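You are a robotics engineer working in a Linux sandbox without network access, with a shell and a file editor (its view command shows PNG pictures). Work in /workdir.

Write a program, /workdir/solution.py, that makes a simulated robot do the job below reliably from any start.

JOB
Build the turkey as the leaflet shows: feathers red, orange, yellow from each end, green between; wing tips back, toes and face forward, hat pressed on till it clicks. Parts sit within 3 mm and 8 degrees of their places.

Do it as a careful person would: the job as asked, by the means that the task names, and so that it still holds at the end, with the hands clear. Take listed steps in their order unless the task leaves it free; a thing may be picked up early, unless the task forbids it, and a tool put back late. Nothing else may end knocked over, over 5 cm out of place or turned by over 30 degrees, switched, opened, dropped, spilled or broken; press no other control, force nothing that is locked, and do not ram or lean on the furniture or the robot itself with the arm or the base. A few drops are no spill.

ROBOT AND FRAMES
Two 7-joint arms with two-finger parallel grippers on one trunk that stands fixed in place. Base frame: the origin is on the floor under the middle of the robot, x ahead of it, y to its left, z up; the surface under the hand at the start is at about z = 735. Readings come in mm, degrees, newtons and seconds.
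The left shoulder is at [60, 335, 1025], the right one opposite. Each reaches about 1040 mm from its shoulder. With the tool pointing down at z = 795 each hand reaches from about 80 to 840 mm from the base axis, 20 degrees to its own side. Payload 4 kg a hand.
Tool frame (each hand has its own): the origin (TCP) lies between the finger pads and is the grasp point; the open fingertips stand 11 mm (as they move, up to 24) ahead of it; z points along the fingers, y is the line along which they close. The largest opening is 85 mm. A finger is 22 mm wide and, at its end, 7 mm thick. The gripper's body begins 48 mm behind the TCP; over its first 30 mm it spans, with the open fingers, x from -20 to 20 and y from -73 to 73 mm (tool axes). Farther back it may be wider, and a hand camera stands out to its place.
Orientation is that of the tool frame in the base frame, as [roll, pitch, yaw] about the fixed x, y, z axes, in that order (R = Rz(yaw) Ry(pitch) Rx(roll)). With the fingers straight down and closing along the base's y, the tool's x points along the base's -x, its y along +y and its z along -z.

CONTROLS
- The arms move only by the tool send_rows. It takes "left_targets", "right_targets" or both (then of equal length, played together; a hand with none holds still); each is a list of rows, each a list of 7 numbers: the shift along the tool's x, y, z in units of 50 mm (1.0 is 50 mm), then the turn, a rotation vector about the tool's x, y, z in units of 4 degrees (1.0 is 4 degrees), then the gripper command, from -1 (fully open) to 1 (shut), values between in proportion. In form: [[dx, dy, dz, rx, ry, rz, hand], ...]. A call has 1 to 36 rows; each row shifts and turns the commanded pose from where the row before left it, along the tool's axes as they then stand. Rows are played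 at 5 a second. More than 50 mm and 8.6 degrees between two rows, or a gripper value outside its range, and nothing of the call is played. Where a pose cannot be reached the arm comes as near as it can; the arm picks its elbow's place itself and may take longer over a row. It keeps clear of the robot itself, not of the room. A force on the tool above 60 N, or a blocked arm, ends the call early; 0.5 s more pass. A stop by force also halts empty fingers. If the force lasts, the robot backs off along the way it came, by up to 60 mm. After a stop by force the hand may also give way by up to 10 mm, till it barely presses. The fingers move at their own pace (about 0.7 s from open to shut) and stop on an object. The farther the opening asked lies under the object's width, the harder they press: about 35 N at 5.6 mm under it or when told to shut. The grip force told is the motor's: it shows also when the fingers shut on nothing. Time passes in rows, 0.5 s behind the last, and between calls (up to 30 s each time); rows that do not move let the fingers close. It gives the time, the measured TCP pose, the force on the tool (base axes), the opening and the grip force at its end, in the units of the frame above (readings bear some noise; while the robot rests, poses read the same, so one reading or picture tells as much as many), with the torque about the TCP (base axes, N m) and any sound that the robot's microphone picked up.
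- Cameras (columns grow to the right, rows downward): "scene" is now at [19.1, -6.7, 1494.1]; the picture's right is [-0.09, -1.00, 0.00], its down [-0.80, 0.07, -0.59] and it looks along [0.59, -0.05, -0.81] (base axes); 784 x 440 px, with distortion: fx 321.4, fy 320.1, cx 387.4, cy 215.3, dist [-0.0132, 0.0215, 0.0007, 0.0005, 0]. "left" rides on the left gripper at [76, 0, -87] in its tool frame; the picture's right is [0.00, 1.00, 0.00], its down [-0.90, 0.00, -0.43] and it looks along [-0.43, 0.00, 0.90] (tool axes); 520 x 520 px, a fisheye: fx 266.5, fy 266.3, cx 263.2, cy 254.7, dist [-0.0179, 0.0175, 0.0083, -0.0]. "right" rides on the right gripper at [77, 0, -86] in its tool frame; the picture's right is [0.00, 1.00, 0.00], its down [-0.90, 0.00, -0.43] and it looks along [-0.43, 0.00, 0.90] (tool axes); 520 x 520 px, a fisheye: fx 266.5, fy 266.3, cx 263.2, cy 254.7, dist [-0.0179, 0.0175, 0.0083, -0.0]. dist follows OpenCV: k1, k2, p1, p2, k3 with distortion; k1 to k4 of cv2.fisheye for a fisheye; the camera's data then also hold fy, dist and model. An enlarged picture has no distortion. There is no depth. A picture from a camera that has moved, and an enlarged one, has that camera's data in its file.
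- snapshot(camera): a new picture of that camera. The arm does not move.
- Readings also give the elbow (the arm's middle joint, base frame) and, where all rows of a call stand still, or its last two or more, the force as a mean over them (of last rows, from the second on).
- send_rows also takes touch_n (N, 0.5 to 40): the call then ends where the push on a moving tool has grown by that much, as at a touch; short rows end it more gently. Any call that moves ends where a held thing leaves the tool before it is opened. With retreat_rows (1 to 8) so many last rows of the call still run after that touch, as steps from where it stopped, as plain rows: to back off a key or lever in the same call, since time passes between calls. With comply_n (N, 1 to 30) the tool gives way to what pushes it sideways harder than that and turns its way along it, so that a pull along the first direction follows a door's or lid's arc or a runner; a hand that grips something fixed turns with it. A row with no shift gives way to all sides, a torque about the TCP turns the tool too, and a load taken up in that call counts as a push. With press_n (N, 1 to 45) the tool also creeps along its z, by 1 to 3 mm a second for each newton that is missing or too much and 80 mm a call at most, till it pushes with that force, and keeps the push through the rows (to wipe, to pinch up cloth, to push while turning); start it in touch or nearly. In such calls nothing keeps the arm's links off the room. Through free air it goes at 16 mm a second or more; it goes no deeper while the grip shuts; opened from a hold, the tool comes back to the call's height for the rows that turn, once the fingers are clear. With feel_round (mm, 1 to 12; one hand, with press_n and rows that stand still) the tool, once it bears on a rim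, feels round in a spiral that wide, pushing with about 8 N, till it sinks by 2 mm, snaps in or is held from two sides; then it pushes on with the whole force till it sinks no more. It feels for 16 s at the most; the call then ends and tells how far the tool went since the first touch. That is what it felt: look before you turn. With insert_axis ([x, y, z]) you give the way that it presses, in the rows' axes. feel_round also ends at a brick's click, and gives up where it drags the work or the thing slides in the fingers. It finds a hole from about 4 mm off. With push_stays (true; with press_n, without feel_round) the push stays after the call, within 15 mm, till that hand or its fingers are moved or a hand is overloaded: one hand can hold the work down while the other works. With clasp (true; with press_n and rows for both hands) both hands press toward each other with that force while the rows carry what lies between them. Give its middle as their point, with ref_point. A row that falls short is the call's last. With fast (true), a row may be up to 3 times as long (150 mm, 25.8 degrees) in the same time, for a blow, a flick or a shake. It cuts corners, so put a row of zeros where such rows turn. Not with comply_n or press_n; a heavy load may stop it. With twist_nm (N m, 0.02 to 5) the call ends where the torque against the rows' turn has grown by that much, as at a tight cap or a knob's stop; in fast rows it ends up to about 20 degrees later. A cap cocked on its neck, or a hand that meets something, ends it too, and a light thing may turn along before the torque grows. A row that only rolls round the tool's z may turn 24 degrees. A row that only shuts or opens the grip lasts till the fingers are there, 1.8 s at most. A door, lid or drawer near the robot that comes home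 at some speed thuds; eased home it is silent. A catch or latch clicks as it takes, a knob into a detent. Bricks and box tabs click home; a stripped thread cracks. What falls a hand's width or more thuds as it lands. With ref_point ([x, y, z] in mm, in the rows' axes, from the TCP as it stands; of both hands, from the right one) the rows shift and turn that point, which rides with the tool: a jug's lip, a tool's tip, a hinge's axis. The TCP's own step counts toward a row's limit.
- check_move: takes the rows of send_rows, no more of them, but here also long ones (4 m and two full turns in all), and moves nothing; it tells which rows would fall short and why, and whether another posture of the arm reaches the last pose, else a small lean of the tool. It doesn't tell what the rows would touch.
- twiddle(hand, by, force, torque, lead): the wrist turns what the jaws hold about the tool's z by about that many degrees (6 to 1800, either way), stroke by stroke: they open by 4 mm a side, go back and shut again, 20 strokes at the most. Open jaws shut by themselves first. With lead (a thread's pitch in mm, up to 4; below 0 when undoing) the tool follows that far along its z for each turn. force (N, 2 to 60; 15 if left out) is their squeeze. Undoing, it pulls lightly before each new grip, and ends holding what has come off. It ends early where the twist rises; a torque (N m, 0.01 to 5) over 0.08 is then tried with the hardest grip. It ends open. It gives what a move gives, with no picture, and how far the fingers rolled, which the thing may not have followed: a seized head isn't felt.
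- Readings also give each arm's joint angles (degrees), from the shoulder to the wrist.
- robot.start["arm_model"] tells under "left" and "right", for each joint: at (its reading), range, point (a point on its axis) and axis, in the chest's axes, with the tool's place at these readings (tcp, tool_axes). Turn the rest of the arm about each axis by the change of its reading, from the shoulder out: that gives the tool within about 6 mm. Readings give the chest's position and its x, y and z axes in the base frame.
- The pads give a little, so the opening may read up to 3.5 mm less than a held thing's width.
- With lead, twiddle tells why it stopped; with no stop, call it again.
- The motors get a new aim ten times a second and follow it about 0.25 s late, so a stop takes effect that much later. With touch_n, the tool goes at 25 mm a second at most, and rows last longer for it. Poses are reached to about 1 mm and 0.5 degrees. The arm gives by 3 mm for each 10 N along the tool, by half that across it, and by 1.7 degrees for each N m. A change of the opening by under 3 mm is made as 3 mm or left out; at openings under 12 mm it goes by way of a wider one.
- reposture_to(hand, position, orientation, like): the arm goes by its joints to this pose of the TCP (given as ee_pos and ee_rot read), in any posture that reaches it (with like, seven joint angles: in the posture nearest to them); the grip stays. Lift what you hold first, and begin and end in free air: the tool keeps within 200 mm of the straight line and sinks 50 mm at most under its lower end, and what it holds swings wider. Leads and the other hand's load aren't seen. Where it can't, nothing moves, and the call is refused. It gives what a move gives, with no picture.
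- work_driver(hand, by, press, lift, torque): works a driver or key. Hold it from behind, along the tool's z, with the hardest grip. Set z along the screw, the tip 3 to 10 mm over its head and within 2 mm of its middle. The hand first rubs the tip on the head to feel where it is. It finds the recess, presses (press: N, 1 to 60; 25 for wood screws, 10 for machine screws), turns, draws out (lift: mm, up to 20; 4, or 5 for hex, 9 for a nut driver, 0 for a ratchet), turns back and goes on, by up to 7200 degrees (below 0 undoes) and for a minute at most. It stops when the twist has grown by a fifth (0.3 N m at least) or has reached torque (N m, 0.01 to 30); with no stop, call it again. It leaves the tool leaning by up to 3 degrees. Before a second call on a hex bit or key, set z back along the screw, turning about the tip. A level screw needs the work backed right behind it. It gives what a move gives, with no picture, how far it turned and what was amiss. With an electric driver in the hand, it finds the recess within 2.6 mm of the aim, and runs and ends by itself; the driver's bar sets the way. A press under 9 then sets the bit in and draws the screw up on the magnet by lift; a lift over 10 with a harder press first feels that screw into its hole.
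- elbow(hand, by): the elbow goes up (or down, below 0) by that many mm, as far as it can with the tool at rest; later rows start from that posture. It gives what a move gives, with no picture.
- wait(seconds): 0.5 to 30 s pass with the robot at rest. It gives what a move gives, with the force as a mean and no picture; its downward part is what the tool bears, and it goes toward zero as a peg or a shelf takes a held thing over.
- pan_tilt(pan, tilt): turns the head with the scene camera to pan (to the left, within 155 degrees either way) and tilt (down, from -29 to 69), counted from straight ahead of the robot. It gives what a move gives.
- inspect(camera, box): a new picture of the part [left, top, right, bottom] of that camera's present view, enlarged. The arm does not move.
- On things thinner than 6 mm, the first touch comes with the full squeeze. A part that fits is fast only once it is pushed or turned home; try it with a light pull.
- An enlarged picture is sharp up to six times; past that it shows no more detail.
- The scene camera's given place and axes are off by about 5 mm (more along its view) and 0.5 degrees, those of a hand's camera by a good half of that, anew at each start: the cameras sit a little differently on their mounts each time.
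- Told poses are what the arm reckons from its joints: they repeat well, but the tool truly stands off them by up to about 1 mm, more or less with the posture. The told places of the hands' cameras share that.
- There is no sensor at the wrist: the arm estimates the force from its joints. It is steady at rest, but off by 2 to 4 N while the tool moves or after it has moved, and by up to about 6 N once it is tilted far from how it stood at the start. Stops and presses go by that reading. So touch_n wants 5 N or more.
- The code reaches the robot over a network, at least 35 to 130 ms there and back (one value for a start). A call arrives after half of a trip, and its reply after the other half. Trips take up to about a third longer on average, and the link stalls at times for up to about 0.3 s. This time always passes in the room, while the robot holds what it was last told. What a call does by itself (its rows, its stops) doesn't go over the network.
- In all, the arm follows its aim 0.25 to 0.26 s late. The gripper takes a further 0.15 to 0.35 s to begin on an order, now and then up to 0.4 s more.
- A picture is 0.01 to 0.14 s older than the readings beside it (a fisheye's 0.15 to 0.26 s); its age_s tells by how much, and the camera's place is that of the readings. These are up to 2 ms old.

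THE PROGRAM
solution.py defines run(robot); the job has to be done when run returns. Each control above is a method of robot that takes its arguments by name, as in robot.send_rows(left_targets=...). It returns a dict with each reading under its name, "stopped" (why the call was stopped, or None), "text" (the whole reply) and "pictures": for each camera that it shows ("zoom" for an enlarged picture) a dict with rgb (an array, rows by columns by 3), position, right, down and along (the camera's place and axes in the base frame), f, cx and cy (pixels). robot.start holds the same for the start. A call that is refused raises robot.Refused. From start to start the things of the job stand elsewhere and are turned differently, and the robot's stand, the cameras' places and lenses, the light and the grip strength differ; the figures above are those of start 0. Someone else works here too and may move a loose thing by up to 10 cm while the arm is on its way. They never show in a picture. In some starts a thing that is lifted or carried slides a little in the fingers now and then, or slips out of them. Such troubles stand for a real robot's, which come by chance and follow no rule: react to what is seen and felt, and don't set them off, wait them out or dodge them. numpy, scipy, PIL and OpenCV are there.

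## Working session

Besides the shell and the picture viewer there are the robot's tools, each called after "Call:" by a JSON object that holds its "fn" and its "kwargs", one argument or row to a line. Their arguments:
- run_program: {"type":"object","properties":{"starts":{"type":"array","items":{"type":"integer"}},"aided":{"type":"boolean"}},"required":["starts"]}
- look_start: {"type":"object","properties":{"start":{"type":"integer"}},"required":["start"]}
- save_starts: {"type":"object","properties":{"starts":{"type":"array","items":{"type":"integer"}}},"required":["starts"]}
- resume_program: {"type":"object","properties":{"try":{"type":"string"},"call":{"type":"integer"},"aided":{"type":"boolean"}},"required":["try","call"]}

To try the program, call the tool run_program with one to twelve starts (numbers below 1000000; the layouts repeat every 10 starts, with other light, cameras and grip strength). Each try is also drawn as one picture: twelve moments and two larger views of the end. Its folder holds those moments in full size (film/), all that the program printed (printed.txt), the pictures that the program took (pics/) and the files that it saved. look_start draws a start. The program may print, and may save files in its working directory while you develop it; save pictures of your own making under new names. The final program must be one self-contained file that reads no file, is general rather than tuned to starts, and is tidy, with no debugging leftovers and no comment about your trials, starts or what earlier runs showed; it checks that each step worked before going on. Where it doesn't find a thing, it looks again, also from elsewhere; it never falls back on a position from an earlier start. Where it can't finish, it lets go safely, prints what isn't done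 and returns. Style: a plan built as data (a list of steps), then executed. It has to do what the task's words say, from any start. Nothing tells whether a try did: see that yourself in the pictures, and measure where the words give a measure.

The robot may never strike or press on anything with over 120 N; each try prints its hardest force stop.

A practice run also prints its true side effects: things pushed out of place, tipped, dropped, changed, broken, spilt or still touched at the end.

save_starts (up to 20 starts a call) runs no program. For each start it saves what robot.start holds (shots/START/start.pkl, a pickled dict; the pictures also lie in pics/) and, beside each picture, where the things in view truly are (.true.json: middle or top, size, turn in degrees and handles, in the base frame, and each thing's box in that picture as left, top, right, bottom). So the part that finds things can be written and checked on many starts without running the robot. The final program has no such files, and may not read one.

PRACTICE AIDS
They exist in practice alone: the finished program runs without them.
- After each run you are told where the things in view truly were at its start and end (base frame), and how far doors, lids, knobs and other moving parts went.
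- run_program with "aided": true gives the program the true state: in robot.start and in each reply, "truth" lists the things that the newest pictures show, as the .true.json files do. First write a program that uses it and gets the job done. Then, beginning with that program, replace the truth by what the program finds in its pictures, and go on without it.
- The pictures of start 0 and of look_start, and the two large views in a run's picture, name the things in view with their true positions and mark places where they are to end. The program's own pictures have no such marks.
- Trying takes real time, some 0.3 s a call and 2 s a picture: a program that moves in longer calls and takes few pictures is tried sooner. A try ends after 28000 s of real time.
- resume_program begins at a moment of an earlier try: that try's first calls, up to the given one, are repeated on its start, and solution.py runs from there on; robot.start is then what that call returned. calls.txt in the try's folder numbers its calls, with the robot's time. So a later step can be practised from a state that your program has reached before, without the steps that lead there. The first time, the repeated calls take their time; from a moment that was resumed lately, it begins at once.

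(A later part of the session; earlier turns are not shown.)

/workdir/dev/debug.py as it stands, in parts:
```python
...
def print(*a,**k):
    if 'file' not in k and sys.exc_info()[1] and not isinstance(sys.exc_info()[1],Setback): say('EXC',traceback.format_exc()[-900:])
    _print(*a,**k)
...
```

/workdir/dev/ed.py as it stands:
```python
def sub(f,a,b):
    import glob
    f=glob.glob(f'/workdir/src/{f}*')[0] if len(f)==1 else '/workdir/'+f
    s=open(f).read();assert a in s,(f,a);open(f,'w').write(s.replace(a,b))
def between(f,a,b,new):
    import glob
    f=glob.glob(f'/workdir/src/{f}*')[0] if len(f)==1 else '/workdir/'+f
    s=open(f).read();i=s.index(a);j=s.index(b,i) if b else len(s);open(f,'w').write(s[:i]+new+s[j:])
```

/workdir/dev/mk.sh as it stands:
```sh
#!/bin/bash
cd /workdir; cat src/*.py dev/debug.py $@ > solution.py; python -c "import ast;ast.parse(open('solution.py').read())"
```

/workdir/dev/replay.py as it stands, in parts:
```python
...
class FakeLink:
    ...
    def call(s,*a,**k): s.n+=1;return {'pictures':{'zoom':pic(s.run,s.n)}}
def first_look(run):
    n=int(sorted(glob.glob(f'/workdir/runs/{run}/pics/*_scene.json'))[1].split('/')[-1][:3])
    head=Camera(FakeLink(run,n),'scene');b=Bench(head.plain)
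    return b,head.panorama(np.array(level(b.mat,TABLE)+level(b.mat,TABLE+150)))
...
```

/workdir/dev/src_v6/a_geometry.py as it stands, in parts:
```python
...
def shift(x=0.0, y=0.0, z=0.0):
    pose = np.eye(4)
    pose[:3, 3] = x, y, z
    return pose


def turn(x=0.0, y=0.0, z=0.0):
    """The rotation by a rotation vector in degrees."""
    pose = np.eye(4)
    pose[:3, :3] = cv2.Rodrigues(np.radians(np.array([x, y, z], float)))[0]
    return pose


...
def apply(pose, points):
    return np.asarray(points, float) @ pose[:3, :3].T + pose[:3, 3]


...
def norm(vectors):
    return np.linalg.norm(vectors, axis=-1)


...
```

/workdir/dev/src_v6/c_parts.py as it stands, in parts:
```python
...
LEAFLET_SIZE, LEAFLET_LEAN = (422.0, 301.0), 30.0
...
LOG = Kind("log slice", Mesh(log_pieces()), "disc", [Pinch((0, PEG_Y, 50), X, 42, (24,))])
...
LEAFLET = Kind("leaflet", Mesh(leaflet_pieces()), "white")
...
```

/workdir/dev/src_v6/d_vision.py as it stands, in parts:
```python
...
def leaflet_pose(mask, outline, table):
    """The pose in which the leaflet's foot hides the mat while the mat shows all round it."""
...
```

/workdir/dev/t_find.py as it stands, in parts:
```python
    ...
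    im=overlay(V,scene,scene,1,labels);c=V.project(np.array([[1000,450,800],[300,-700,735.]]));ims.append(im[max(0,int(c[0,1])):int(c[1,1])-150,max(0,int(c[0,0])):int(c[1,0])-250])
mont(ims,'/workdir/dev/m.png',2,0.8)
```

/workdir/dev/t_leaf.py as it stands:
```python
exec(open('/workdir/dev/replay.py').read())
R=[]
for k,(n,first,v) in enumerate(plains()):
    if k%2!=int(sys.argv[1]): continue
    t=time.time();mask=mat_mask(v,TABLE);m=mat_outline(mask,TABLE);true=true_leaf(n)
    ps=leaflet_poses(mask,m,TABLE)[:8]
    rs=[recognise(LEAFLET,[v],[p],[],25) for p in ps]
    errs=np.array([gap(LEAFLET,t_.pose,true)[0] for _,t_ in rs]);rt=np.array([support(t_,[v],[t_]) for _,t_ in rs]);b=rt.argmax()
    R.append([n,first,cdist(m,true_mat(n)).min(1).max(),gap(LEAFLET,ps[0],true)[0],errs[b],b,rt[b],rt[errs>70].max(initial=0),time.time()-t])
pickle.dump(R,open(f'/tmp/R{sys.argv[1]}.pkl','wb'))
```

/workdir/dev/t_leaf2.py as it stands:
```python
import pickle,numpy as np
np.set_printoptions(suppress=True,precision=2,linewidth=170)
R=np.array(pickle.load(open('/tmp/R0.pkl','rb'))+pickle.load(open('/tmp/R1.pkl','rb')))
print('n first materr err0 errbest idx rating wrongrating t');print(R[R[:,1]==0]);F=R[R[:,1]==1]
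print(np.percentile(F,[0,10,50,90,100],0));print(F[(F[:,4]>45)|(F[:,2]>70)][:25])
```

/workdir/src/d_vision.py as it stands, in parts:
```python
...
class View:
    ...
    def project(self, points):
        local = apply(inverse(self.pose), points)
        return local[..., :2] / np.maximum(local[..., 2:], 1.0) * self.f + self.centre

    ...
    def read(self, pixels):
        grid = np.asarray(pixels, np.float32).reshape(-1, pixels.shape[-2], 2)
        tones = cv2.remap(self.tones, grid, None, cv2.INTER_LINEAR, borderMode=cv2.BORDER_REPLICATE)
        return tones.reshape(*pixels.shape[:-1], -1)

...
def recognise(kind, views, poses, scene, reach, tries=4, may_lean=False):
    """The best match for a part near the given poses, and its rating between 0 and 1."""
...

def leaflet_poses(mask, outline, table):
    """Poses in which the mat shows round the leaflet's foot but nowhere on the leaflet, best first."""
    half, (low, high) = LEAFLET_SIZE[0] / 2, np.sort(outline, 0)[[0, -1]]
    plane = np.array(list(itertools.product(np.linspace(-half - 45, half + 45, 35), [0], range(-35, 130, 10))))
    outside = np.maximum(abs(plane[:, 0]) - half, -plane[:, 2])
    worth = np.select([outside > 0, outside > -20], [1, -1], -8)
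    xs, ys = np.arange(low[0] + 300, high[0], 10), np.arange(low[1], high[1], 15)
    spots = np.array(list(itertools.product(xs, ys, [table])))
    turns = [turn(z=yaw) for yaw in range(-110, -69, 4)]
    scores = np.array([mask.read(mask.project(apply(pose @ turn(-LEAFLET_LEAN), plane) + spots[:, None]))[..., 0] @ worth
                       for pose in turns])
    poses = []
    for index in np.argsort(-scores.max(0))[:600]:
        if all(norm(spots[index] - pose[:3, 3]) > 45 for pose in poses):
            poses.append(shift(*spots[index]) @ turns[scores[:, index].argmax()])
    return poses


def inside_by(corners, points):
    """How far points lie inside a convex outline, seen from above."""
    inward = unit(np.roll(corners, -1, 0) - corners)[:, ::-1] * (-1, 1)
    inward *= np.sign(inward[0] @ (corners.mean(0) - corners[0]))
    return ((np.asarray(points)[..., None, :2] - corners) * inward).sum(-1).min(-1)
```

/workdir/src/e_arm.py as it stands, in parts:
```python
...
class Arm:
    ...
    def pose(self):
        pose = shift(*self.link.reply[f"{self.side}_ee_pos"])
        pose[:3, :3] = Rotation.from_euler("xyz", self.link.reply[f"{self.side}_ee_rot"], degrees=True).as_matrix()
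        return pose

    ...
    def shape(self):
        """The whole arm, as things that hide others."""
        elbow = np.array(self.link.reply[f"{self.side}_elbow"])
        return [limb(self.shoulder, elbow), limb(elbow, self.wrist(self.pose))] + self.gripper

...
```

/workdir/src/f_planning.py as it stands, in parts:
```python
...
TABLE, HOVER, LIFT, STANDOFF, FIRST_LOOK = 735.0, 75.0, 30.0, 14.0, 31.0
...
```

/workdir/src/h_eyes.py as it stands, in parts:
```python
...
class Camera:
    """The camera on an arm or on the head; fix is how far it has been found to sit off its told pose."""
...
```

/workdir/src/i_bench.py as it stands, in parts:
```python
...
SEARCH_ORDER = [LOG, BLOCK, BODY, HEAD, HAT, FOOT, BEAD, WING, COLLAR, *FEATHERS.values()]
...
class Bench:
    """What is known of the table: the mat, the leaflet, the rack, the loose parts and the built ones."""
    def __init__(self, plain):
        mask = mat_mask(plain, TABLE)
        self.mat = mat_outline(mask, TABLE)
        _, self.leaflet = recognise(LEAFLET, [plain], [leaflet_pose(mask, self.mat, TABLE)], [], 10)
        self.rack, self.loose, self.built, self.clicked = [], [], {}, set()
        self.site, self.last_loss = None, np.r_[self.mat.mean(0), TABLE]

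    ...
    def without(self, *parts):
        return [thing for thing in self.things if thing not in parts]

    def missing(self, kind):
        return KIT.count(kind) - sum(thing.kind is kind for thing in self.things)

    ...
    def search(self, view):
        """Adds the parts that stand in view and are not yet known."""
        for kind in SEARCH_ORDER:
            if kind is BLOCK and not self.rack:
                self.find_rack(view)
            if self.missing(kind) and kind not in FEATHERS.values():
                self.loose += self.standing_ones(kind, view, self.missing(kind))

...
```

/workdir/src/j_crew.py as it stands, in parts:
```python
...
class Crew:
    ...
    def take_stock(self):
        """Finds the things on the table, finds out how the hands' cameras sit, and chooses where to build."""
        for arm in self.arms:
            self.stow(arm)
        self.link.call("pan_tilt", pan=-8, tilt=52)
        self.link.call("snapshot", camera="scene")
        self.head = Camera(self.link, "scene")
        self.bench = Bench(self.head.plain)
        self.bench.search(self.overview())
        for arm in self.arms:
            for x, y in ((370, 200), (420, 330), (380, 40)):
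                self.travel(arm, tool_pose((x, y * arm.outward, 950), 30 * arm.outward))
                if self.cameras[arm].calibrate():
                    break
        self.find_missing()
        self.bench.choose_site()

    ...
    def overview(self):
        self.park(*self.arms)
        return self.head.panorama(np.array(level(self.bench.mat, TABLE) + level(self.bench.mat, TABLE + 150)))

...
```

```bash
cd /workdir && PYTHONPATH=dev python - <<'E'
from ed import *
between('d',"def leaflet_poses(","def inside_by(",'''def leaflet_poses(mask, outline, table):
    """The few best poses on the mat in which the mat shows round the leaflet's foot but nowhere on the leaflet."""
    half, (low, high) = LEAFLET_SIZE[0] / 2, np.sort(outline, 0)[[0, -1]]
    plane = np.array(list(itertools.product(np.linspace(-half - 45, half + 45, 35), [0], range(-35, 130, 10))))
    outside = np.maximum(abs(plane[:, 0]) - half, -plane[:, 2])
    points, worth = apply(turn(-LEAFLET_LEAN), plane), np.select([outside > 0, outside > -20], [1, -1], -8)
    spots = np.array(list(itertools.product(np.arange(low[0], high[0], 10), np.arange(low[1], high[1], 15), [table])))
    spots, turns = spots[inside_by(outline, spots) > 100], [turn(z=yaw) for yaw in range(-110, -69, 4)]
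    scores = np.array([mask.read(mask.project(apply(pose, points) + spots[:, None]))[..., 0] @ worth for pose in turns])
    poses = []
    for index in np.argsort(-scores.max(0))[:200]:
        if all(norm(spots[index] - pose[:3, 3]) > 45 for pose in poses):
            poses.append(shift(*spots[index]) @ turns[scores[:, index].argmax()])
    return poses[:6]


''')
sub('i',"""        _, self.leaflet = recognise(LEAFLET, [plain], [leaflet_pose(mask, self.mat, TABLE)], [], 10)
""","""        matches = [recognise(LEAFLET, [plain], [pose], [], 25) for pose in leaflet_poses(mask, self.mat, TABLE)]
        _, self.leaflet = max(matches, key=lambda match: match[0])
""")
sub('j',"""        self.link.call("pan_tilt", pan=-8, tilt=52)
        self.link.call("snapshot", camera="scene")
        self.head = Camera(self.link, "scene")
        self.bench = Bench(self.head.plain)
        self.bench.search(self.overview())
""","""        for pan, nod in ((-8, 52), (-2, 49), (-13, 55)):
            self.link.call("pan_tilt", pan=pan, tilt=nod)
            self.link.call("snapshot", camera="scene")
            self.head = Camera(self.link, "scene")
            self.bench = Bench(self.head.plain)
            self.bench.search(self.overview())
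            if self.bench.rack and not self.bench.missing(LOG):
                break
""")
E
sed -i 's/rt=np.array(\[support(t_,\[v\],\[t_\]) for _,t_ in rs\])/rt=np.array([r for r,_ in rs])/' dev/t_leaf.py; export OMP_NUM_THREADS=1; python dev/t_leaf.py 0 & python dev/t_leaf.py 1; wait; python dev/t_leaf2.py | head -18
cat > /tmp/t.py <<'E'
exec(open('/workdir/dev/replay.py').read())
for d in sorted(glob.glob('runs/*_start*')):
    if not glob.glob(d+'/pics/*_scene.json'): continue
    try: b,v=first_look(d[5:])
    except Exception as e: print(d,e);continue
    b.search(v);print(d,[k.name for k in SEARCH_ORDER if b.missing(k)],sorted((round(recognise(t.kind,[v],[t.pose],b.without(t),5)[0],2),t.kind.name) for t in b.loose if t not in b.rack)[:3])
E
python /tmp/t.py | sed 's/np.float64//g'; cat dev/t_find.py | head -30
```

```text
n first materr err0 errbest idx rating wrongrating t
[[ 20.     0.    11.67   2.03   4.87   0.     0.25   0.     0.97]
 [ 23.     0.    48.25   6.54   7.4    1.     0.22   0.08   0.99]
 [ 26.     0.    62.04  23.24  10.28   1.     0.27   0.     0.98]
 [ 30.     0.    24.69  26.95  17.99   2.     0.33   0.     0.97]
 [ 32.     0.   144.9   23.85  21.79   1.     0.27   0.12   0.97]
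 [ 34.     0.    19.11  13.57  13.82   2.     0.33   0.1    0.93]
 [ 22.     0.   148.83   4.15   5.74   3.     0.26   0.1    0.99]
 [ 24.     0.    26.89  11.58  13.82   0.     0.34   0.     0.93]
 [ 29.     0.    19.66   4.21   6.94   4.     0.33   0.     0.97]
 [ 31.     0.    26.36  10.44   9.06   2.     0.31   0.09   1.01]
 [ 33.     0.    57.02   4.69   5.83   0.     0.24   0.08   0.91]
 [ 35.     0.    32.89  17.63  21.45   1.     0.32   0.     0.94]]
[[   0.      1.      4.58    1.74    0.54    0.      0.18    0.      0.73]
 [   9.9     1.     14.53    6.6     4.75    0.      0.23    0.      0.94]
 [1029.5     1.     38.31   16.08   12.99    1.      0.28    0.1     0.98]
 [1069.1     1.    144.57   33.58   21.86    3.      0.34    0.17    1.03]
 [1079.      1.    186.89  306.13   30.52    5.      0.4     0.19    1.1 ]]
runs/029_start20 [] [((0.46), 'bead'), ((0.52), 'hat'), ((0.52), 'wing')]
runs/029_start22 [] [((0.54), 'foot'), ((0.59), 'wing'), ((0.61), 'bead')]
runs/029_start23 [] [((0.48), 'wing'), ((0.49), 'bead'), ((0.5), 'wing')]
runs/029_start24 [] [((0.52), 'hat'), ((0.53), 'bead'), ((0.53), 'bead')]
runs/030_start0 list index out of range
runs/031_start26 [] [((0.51), 'bead'), ((0.52), 'foot'), ((0.53), 'hat')]
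runs/031_start29 [] [((0.45), 'bead'), ((0.46), 'bead'), ((0.52), 'foot')]
runs/031_start30 [] [((0.5), 'bead'), ((0.57), 'hat'), ((0.59), 'wing')]
runs/031_start31 [] [((0.57), 'wing'), ((0.63), 'bead'), ((0.63), 'foot')]
runs/033_start32 [] [((0.53), 'bead'), ((0.56), 'foot'), ((0.56), 'hat')]
runs/033_start33 [] [((0.54), 'foot'), ((0.56), 'bead'), ((0.56), 'hat')]
runs/033_start34 [] [((0.49), 'bead'), ((0.49), 'bead'), ((0.49), 'hat')]
runs/033_start35 [] [((0.51), 'bead'), ((0.51), 'bead'), ((0.59), 'wing')]
exec(open('/workdir/dev/lib.py').read())
def mosaic(views,f=1100):
    lo=np.min([-v.centre/v.f for v in views],0);hi=np.max([(np.array(v.tones.shape[1::-1])-v.centre)/v.f for v in views],0)
    size=((hi-lo)*f).astype(int);S=np.zeros((size[1],size[0],3),np.float32);W=np.zeros((size[1],size[0],1),np.float32)
    for v in views:
        k=f/v.f;M=np.array([[k,0,-v.centre[0]*k-lo[0]*f],[0,k,-v.centre[1]*k-lo[1]*f]])
        h,w=v.tones.shape[:2];wt=np.outer(np.minimum(np.arange(h),np.arange(h)[::-1]).clip(0,40),np.minimum(np.arange(w),np.arange(w)[::-1]).clip(0,40)).astype(np.float32)
        t=cv2.warpAffine(v.tones,M,tuple(size.tolist()));wt=cv2.warpAffine(wt,M,tuple(size.tolist()))[...,None]
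        both=(wt[...,0]>0)&(W[...,0]>0)
        if both.any(): t+=np.median(S[both]/W[both]-t[both],0)
        S+=t*wt;W+=wt
    return View(np.where(W>0,S/np.maximum(W,1e-6),4.0).astype(np.float32),views[0].pose,f,-lo*f)
ims=[]
for n in eval(sys.argv[1]):
    L=pickle.load(open(f'/workdir/runs/008_start{n}/log.pkl','rb'));t0=time.time()
    V=mosaic([mkview(l['pic']) for l in L[1:5]]);table=735
    G=np.array([(x,y,735) for x in range(330,700,10) for y in range(-400,150,10)],float)
    mat=np.median(V.read(V.project(G)),0)
    scene=[];labels=[];out=[]
    S=mkview(L[0]['pic']);m2=np.median(S.read(S.project(G)),0);C=mat_outline(S,735);allowed=lambda s:inside_by(C,s)>8
    for kind,cnt in [(LEAFLET,1),(LOG,1),(FULL_RACK,1),(BLOCK,1),(BODY,1),(HEAD,1),(HAT,1),(FOOT,2),(BEAD,2),(WING,2),(COLLAR,1)]:
        R=[];t1=time.time()
        if kind is LEAFLET:
            S=mkview(L[0]['pic'])
            m2=np.median(S.read(S.project(G)),0)
            R=[recognise(kind,S,[standing(kind,np.eye(4),-90+y,np.array([900,-40.]),735) for y in range(-20,21,4)],scene,220)]
        else:
            nt=len([t for t in kind.twins if t[2,2]>0])
            for s in sightings(kind,V,scene,table,allowed,cnt+3):
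                R.append(recognise(kind,V,[standing(kind,np.eye(4),y,s,table) for y in np.arange(0,360/nt,12)],scene,kind.mesh.radius*0.7))
```

```bash
cd /workdir; cat > dev/last.py <<'E'
import sys,glob,cv2,numpy as np
ims=[];S=int(sys.argv[2]) if len(sys.argv)>2 else 400
for d in sorted(glob.glob(f'/workdir/runs/{sys.argv[1]}*')):
    for f in sorted(glob.glob(d+'/pics/*_zoom.png'),key=lambda f:int(f.split('/')[-1].split('_')[0]))[-3:-1]:
        im=cv2.imread(f);h,w=im.shape[:2];m=int(min(h,w)*.45);im=cv2.resize(im[h//2-m:h//2+m,w//2-m:w//2+m],(S,S),interpolation=cv2.INTER_AREA)
        cv2.putText(im,d.split('start')[1],(5,22),0,.7,(255,0,0),2);ims.append(im)
while len(ims)%4: ims.append(0*ims[0])
cv2.imwrite('/workdir/dev/m.png',np.vstack([np.hstack(ims[k:k+4]) for k in range(0,len(ims),4)]))
E
python dev/last.py 033_start3[245]
```

```text
(no output)
```

View /workdir/dev/m.png

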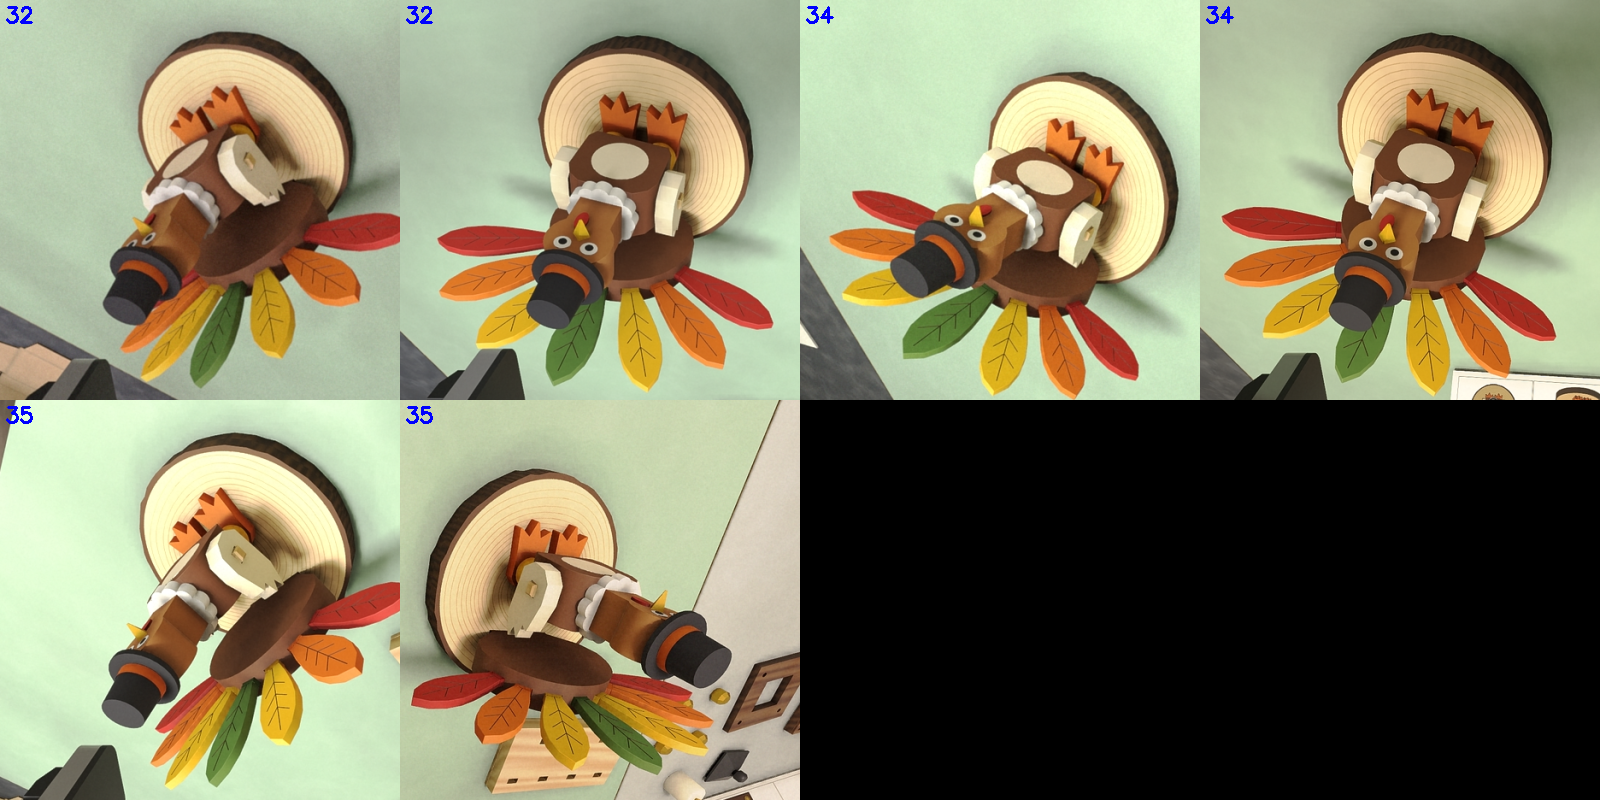

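```bash
cd /workdir && dev/mk.sh; cat dev/sb.sh dev/lg.sh
```

```text
#!/bin/bash
# setbacks of a run
for d in /workdir/runs/$1_*; do echo "-- $(basename $d)"; grep -E "CHAOS|SETBACK|HANDOVER|DRAG|TAP|^EXC|no leg|STOW|^end" $d/log.txt | grep -v "on purpose" | sed -E "s/ real=[0-9]+//; s/\['(run|work|do|_run|recover).*//; s/ t=[0-9]+//; s/HANDOVER.*/HANDOVER/; s/SETBACK the//; s/CHAOS drop at/CHAOS/" | cut -c1-110 | uniq | head -${2:-16} | tr '\n' ';'; echo; done
#!/bin/bash
# dev/lg.sh RUN_startS pattern before after
grep -B${3:-4} -A${4:-4} -m${5:-3} -E "$2" /workdir/runs/$1/log.txt | grep -vE "talock|take off|^review|^inspect" | sed -E "s/ real=[0-9]+//; s/\['(run|work|do|_run).*//; s/stopped=stopped in //; s/; the commanded.*//" | cut -c1-165
```

Call:
{"fn": "run_program", "kwargs": {
  "starts": [32,33]
}}

```text
start 32: the program ran to its end; ended at 1372 s after 631 calls; force stops 0; side effects: none; picture: runs/038_start32/film.png
truly, at the start (base frame, mm): log slice middle [668.0, 42.0, 768.0], turned 82.0 degrees; tail block middle [745.0, 223.0, 789.0], turned -74.0 degrees; tail feather middle [573.0, 281.0, 788.0], turned -97.0 degrees; tail feather middle [626.0, 253.0, 788.0], turned -97.0 degrees; tail feather middle [568.0, 238.0, 788.0], turned -97.0 degrees; tail feather middle [621.0, 209.0, 788.0], turned -97.0 degrees; tail feather middle [637.0, 340.0, 788.0], turned -97.0 degrees; tail feather middle [578.0, 325.0, 788.0], turned -97.0 degrees; tail feather middle [631.0, 296.0, 788.0], turned -97.0 degrees; turkey foot middle [471.0, -155.0, 740.0], turned -178.0 degrees; leg bead middle [536.0, -147.0, 744.0], turned 1.0 degrees; turkey wing middle [794.0, -288.0, 751.0], turned -21.0 degrees; turkey foot middle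 [679.0, -255.0, 740.0], turned 62.0 degrees; leg bead middle [917.0, -130.0, 744.0], turned 69.0 degrees; turkey wing middle [692.0, -338.0, 751.0], turned 44.0 degrees; turkey body middle [613.0, -146.0, 774.0], turned -110.0 degrees
truly, at the end (base frame, mm): log slice middle [448.0, -60.0, 768.0], turned -106.0 degrees; tail block middle [492.0, -73.0, 799.0], turned -106.0 degrees; tail feather middle [469.0, -151.0, 831.0], turned 74.0 degrees; tail feather middle [475.0, -133.0, 859.0], turned -106.0 degrees; tail feather middle [482.0, -107.0, 878.0], turned 74.0 degrees; tail feather middle [492.0, -73.0, 885.0], turned -106.0 degrees; tail feather middle [502.0, -39.0, 878.0], turned -106.0 degrees; tail feather middle [510.0, -13.0, 859.0], turned 74.0 degrees; tail feather middle [515.0, 6.0, 831.0], turned 74.0 degrees; turkey foot middle [423.0, -35.0, 762.0], turned -105.0 degrees; leg bead middle [426.0, -71.0, 776.0], turned -159.0 degrees; turkey wing middle [433.0, -92.0, 812.0], turned -16.0 degrees; turkey foot middle [414.0, -68.0, 762.0], turned -106.0 degrees; turkey wing middle [453.0, -25.0, 812.0], turned -16.0 degrees; turkey body middle [431.0, -55.0, 824.0], turned -106.0 degrees; frilled collar middle [432.0, -55.0, 845.0], turned 73.0 degrees
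Setback: the yellow feather slipped out of the fingers.
Setback: the bead is not where it was seen.
Setback: the body slipped out of the fingers.
Setback: the hat slipped out of the fingers.
The turkey is built.

start 33: the program ran to its end; ended at 1500 s after 657 calls; force stops 0; side effects: none; picture: runs/038_start33/film.png
truly, at the start (base frame, mm): log slice middle [630.0, 51.0, 768.0], turned -85.0 degrees; tail block middle [717.0, 340.0, 789.0], turned -83.0 degrees; tail feather middle [586.0, 251.0, 788.0], turned -74.0 degrees; tail feather middle [646.0, 245.0, 788.0], turned -74.0 degrees; tail feather middle [598.0, 208.0, 788.0], turned -74.0 degrees; tail feather middle [658.0, 202.0, 788.0], turned -74.0 degrees; tail feather middle [622.0, 329.0, 788.0], turned -74.0 degrees; tail feather middle [574.0, 293.0, 788.0], turned -74.0 degrees; tail feather middle [634.0, 287.0, 788.0], turned -74.0 degrees; turkey foot middle [707.0, -242.0, 740.0], turned 76.0 degrees; leg bead middle [858.0, -145.0, 744.0], turned 132.0 degrees; turkey wing middle [466.0, 20.0, 751.0], turned -153.0 degrees; turkey foot middle [803.0, -236.0, 740.0], turned 166.0 degrees; leg bead middle [607.0, -257.0, 744.0], turned -143.0 degrees; turkey wing middle [551.0, -274.0, 751.0], turned 118.0 degrees; turkey body middle [737.0, -367.0, 774.0], turned -147.0 degrees
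truly, at the end (base frame, mm): log slice middle [403.0, -61.0, 768.0], turned -117.0 degrees; tail block middle [444.0, -81.0, 799.0], turned 63.0 degrees; tail feather middle [407.0, -154.0, 831.0], turned -117.0 degrees; tail feather middle [416.0, -137.0, 859.0], turned -117.0 degrees; tail feather middle [428.0, -113.0, 878.0], turned -117.0 degrees; tail feather middle [444.0, -81.0, 885.0], turned 63.0 degrees; tail feather middle [460.0, -50.0, 878.0], turned -117.0 degrees; tail feather middle [472.0, -25.0, 859.0], turned -117.0 degrees; tail feather middle [481.0, -8.0, 831.0], turned 63.0 degrees; turkey foot middle [382.0, -32.0, 762.0], turned -115.0 degrees; leg bead middle [379.0, -68.0, 776.0], turned 16.0 degrees; turkey wing middle [414.0, -27.0, 812.0], turned -26.0 degrees; turkey foot middle [368.0, -62.0, 762.0], turned -118.0 degrees; leg bead middle [395.0, -38.0, 776.0], turned -157.0 degrees; turkey wing middle [383.0, -89.0, 812.0], turned -26.0 degrees; turkey body middle [388.0, -53.0, 824.0], turned -116.0 degrees
Setback: the red feather has shifted too far in the fingers.
Setback: the red feather is not where it was seen.
Setback: the red feather slipped out of the fingers.
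Setback: the red feather slipped out of the fingers.
Setback: the jaws did not shut squarely on the red feather.
Setback: the body slipped out of the fingers.
The turkey is built.
```

```bash
cd /workdir; dev/sb.sh 038; dev/lg.sh 038_start33 SETBACK 7 3 5 | head -90
```

```text
-- 038_start32
 yellow feather slipped out of the fingers call 183 ;  HANDOVER; bead is not where it was seen call 344 ; body slipped out of the fingers call 411 ; hat slipped out of the fingers call 581 ;end call 631;
-- 038_start33
 red feather has shifted too far in the fingers call 73 ; red feather is not where it was seen call 95 ; red feather slipped out of the fingers call 230 ;  HANDOVER; red feather slipped out of the fingers call 316 ; jaws did not shut squarely on the red feather call 346 ;  HANDOVER; body slipped out of the fingers call 492 ;end call 657;
  measure v10 part [ 0.4 -0.4 -0.  -0.2  0.1 -0.2] s=0.81/0.74 log [ 0.1 -0.5  0.   0.1] s=0.80/0.81
  misfit [-0.3  0.4  0.2]
== feather 1 call 63 t=131
 leg red feather (583,252,740 h-74) -> (616,-24,741 h150 t82) r c=5.7 w=6.0 (586,243,830 az-74 ln35) (540,20,762 az-30 ln47) cpu=13 call 63
  locate v11 red feather (587,249,740 h-75) moved [ 3.2 -2.8 -0. ] 0deg s=0.83 r=0.00 
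  measure v12 part [ 0.1  0.   0.4  0.2  5.2 -0.1] s=0.56/0.00
SETBACK the red feather has shifted too far in the fingers call 73 t=173 
RECOVER call 73 t=173
  PUT DOWN right call 73 t=173
== feather 7 call 92 t=229
 leg red feather (450,-349,735 h90) -> feather 7 l c=2.3 w=6 (451,-344,812 az90 ln30) (489,30,849 az-111 ln36) cpu=0 call 92
SETBACK the red feather is not where it was seen call 95 t=237 
  locate v15 red feather (450,-349,735 h90) moved [0. 0. 0.] 0deg s=0.11 r=0.21 the red feather is not where it was seen
RECOVER call 95 t=237
--
  measure v43 part [ 0.1  0.  -0.3  2.1 -0.  -0.4] s=0.70/0.74 log [ 0.  -0.1  0.  -0. ] s=0.83/0.88
  misfit [-0.1  0.7  2.1]
== feather 1 call 222 t=487
 leg red feather (633,288,740 h-75) -> feather 1 l c=6.5 w=6 (632,292,829 az105 ln50) (409,-175,854 az68 ln16) cpu=0 call 222
  locate v44 red feather (633,286,740 h-74 t1) moved [ 0.1 -2.1  0. ] 1deg s=0.77 r=0.00 
    call 229 send_rows row 8 (left hand): the held thing left the tool
SETBACK the red feather slipped out of the fingers call 230 t=509 
RECOVER call 230 t=509
--
  misfit [0.3 0.5 3.7]
== feather 1 call 306 t=655
 leg red feather (455,-358,739 h-101 t90) -> feather 1 rl c=4.2 w=12.0 (449,-357,761 az169 ln5) (395,-184,860 az64 ln16) cpu=3 call 306
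  locate v59 red feather (456,-358,739 h-100 t90) moved [0.6 0.1 0.4] 0deg s=0.60 r=0.63 
  HANDOVER (556,-38,845 az48 ln48) (594,38,855 az-155 ln48)
    call 315 send_rows row 9 (right hand): the held thing left the tool
SETBACK the red feather slipped out of the fingers call 316 t=684 
RECOVER call 316 t=684
 guesses v 62 red feather ['(480,-306,738 h-149 t90)'] call 335 t=723
 examine v 63 red feather (480,-306,738 h-149 t90) -> (478,-306,738 h-149 t90) 0.64 call 339 t=735
== feather 1 call 339 t=735
 leg red feather (478,-306,738 h-149 t90) -> feather 1 rl c=4.1 w=12.0 (473,-299,761 az-59 ln0) (394,-187,855 az64 ln11) cpu=4 call 339
  locate v64 red feather (478,-306,738 h-149 t90) moved [ 0.7 -0.1  0.1] 0deg s=0.90 r=0.73 
SETBACK the jaws did not shut squarely on the red feather call 346 t=757 
RECOVER call 346 t=757
```

```bash
cd /workdir && sed -n 60,265p src/e_arm.py
```

```text
    fingers = np.stack([finger, np.sort(finger * (1, -1, 1), 1)], 1).reshape(-1, 2, 3)
    return np.concatenate([fingers, fixed])


@functools.cache
def gripper_kinds(width):
    """The finger pads, modelled closely enough to be matched, their holders, and the rest of the hand."""
    tip = fingertip(width)
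    outline = mirrored([(10.9, tip - 37.2), (10.9, tip - 5), (10.2, tip - 2.5), (8.4, tip - 0.7), (5.9, tip)])
    pads = [moved(slab(outline, 6.5, "black"), shift(y=side * (width + 6.5) / 2)) for side in (-1, 1)]
    pads += [moved(patch(rectangle(33.2, 5.2, 20.6 - tip, side * (width + 7.8) / 2), 10.9, "steel"), turn(y=90))
             for side in (-1, 1)]
    holders = [box(low, high, "black") for low, high in gripper_boxes(width)[2:4]]
    rest = [box(low, high, "any") for low, high in gripper_boxes(width)[4:]]
    return Kind("pads", Mesh(pads), "steel"), Kind("holders", Mesh(holders), "black"), Kind("hand", Mesh(rest), "any")


@functools.cache
def limb_kind(length):
    return Kind("limb", Mesh([lathe([(50, -30), (50, length + 30)], "any", 8)]), "any")


def limb(start, end):
    pose = shift(*start)
    pose[:3, :3] = Rotation.align_vectors([end - start], [Z])[0].as_matrix()
    return Thing(limb_kind(round(norm(end - start), -1)), pose)


@dataclass
class Load:
    """A part in the jaws: its pose in the tool frame, the width held, and by what angle it may sit askew."""
    part: Thing
    grip: np.ndarray
    width: float
    skew: float


class Posture(NamedTuple):
    """From shoulder to wrist; the upper arm's rise, the forearm's twist, the wrist's bend and the last joint's roll."""
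    reach: float
    rise: float
    twist: float
    bend: float
    roll: float


class Arm:
    """One arm with its gripper and camera."""

    def __init__(self, link, side):
        self.link, self.side = link, side
        self.outward = 1.0 if side == "left" else -1.0
        model = link.reply["arm_model"][side]
        joints = np.array(model["point"]) + link.reply["chest position"]
        self.shoulder = np.r_[joints[0, :2], joints[1, 2]]
        self.upper, self.fore = norm(joints[3] - self.shoulder), norm(joints[5] - joints[3])
        self.hand = norm(np.subtract(model["tcp"], model["point"][5]))
        self.opening, self.load = FULL_WIDTH, None
        self.park = tool_pose((350.0, 630.0 * self.outward, 1040.0), 110.0 * self.outward)

    @property
    def pose(self):
        pose = shift(*self.link.reply[f"{self.side}_ee_pos"])
        pose[:3, :3] = Rotation.from_euler("xyz", self.link.reply[f"{self.side}_ee_rot"], degrees=True).as_matrix()
        return pose

    @property
    def width(self):
        return self.link.reply[f"{self.side}_width"]

    @property
    def force(self):
        return np.array(self.link.reply[f"{self.side}_contact_force"])

    @property
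    def parked(self):
        return norm(difference(self.pose, self.park)) < 20

    @property
    def gripper(self):
        """The gripper, as things that hide others or are in their way."""
        return [Thing(kind, self.pose) for kind in gripper_kinds(round(2 * max(self.width, 0)) / 2)]

    @property
    def shape(self):
        """The whole arm, as things that hide others."""
        elbow = np.array(self.link.reply[f"{self.side}_elbow"])
        return [limb(self.shoulder, elbow), limb(elbow, self.wrist(self.pose))] + self.gripper

    @property
    def flipped(self):
        """Whether the shoulder or the wrist is bent the other way than the planning takes it to be."""
        return min(self.link.reply[f"{self.side}_joint angles"][1::4]) < 0

    def wrist(self, poses):
        return poses[..., :3, 3] - self.hand * poses[..., :3, 2]

    def posture(self, poses):
        """The arm's reach to the wrist and its angles, with the elbow up and a little out."""
        along, span = poses[..., :3, 2], self.wrist(poses) - self.shoulder
        reach, ahead = norm(span), unit(span)
        upward = unit(UP - ahead * ahead[..., 2:])
        aside = 0.96 * upward + 0.28 * self.outward * np.cross(upward, ahead)
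        base = (reach ** 2 + self.upper ** 2 - self.fore ** 2) / (2 * reach)
        height = np.sqrt(np.maximum(self.upper ** 2 - base ** 2, 0))
        forearm = unit(span - ahead * base[..., None] - aside * height[..., None])
        hinge = unit(np.cross(along, forearm))
        rise = np.arcsin(ahead[..., 2]) + np.arctan2(height, base)
        twist = np.arccos((hinge * np.cross(ahead, aside)).sum(-1).clip(-1, 1))
        bend = np.arccos((forearm * along).sum(-1).clip(-1, 1))
        roll = np.arctan2((hinge * poses[..., :3, 0]).sum(-1), (hinge * poses[..., :3, 1]).sum(-1))
        return Posture(reach, *np.degrees([rise, twist, bend, roll]))

    def slack(self, poses):
        """How far the arm is from the ends of its range, in degrees or the like; below 0 is out of reach.

        The range also ends before the upper arm stands upright or the wrist is straight, where the joints may flip.
        """
        reach, rise, twist, bend, roll = self.posture(poses)
        forward = self.wrist(poses)[..., 0] - self.shoulder[0]
        return np.min([(718 - reach) / 3, (reach - 290) / 3, (forward - 180) / 3, 2 * (83 - rise),
                       bend * np.sin(np.radians(twist.clip(90))) - 20, 108 - bend, 162 - abs(roll)], 0)

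    def forearm_room(self, pose, points):
        """The space between the points and the forearm, with the elbow as low as it may hang."""
        wrist = self.wrist(pose)
        along, offsets = unit(self.shoulder + 80 * UP - wrist), points[points[:, 2] > wrist[2] - 90] - wrist
        return norm(offsets - np.outer((offsets @ along).clip(0, self.fore), along)).min(initial=np.inf) - 48

    def course(self, start, end):
        """Two poses as position, azimuth and lean, the azimuth running the way that the last joint can go."""
        (azimuth, lean), (last_azimuth, last_lean) = azimuth_and_lean(start), azimuth_and_lean(end)
        unroll = self.posture(start).roll - self.posture(end).roll
        spin = unroll + wrap(last_azimuth - azimuth - unroll)
        return np.r_[start[:3, 3], azimuth, lean], np.r_[end[:3, 3], azimuth + spin, last_lean]

    def glide(self, start, end, pace=1.0):
        """The poses of the rows from start to end, gathering and losing speed gently."""
        first, last = self.course(start, end)
        effort, speeds = max(norm((last - first)[:3]) / 45, norm((last - first)[3:]) / 7.5) / pace, [0.35]
        while sum(speeds) < effort:
            speeds = [min(0.35 * (1 + min(k, len(speeds) - k)), 1.0) for k in range(len(speeds) + 1)]
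        rows = first + np.outer(np.cumsum(speeds) / sum(speeds), last - first)
        return [tool_pose(row[:3], row[3], row[4:]) for row in rows]

    def play(self, poses, **options):
        """Sends the rows that lead through these poses; returns why they were cut short, if they were."""
        scale = [ROW_SHIFT] * 3 + [ROW_TURN] * 3
        grip = 1 - 2 * float(np.clip(self.opening, 0, FULL_WIDTH)) / FULL_WIDTH
        rows = [[*(difference(a, b) / scale).tolist(), grip] for a, b in zip([self.pose] + poses, poses)]
        for first in range(0, len(rows), ROWS_PER_CALL):
            self.link.call("send_rows", **{f"{self.side}_targets": rows[first:first + ROWS_PER_CALL]}, **options)
            if self.link.reply["stopped"]:
                break
        stopped = self.link.reply["stopped"]
        if self.load:
            self.load.part.pose = self.pose @ self.load.grip
            if stopped and "left the tool" in stopped or self.width < self.load.width - 4:
                self.link.call("wait", seconds=1)
                self.check_hold()
        return stopped

    def check_hold(self):
        """Tells from the jaws' width whether the part has gone, or hangs in them by some thinner bit of it."""
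        part = self.load.part
        if self.width < 2:
            self.load = None
            raise Lost(part, "slipped out of the fingers")
        if self.width < self.load.width - 4:
            self.load.width = self.width
            raise Setback(f"the {part.kind.name} has twisted in the fingers")

    def move(self, *goals, pace=1.0, **options):
        """Glides through the goals. After a push the arm's aim is off, so it may need a second go at the last."""
        for stations in (goals, goals[-1:]):
            poses = [self.pose]
            for goal in stations:
                poses += self.glide(poses[-1], goal, pace) + [goal]
            stopped = self.play(poses[1:] + [goals[-1]] * 2, **options)
            if norm(difference(self.pose, goals[-1])) < 2.5:
                return
            if stopped or norm(self.force) > 14:
                raise Setback(f"the {self.side} arm met something")
        if norm(difference(self.pose, goals[-1])) > 5:
            raise Cornered(f"the {self.side} arm fell short")

    def open_to(self, width):
        self.opening = width
        self.play([self.pose] * 2)


class Link:
    """The robot, its latest readings, and the number of clicks that it has heard."""

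    def __init__(self, robot):
        self.robot, self.reply, self.clicks = robot, dict(robot.start), 0

    def call(self, control, **arguments):
        try:
            self.reply.update(getattr(self.robot, control)(**arguments))
        except self.robot.Refused as reason:
            raise Setback(f"{control} was refused: {reason}") from reason
        self.clicks += bool(re.search(r"heard:.*(snap|click)", self.reply["text"]))
        return self.reply
```

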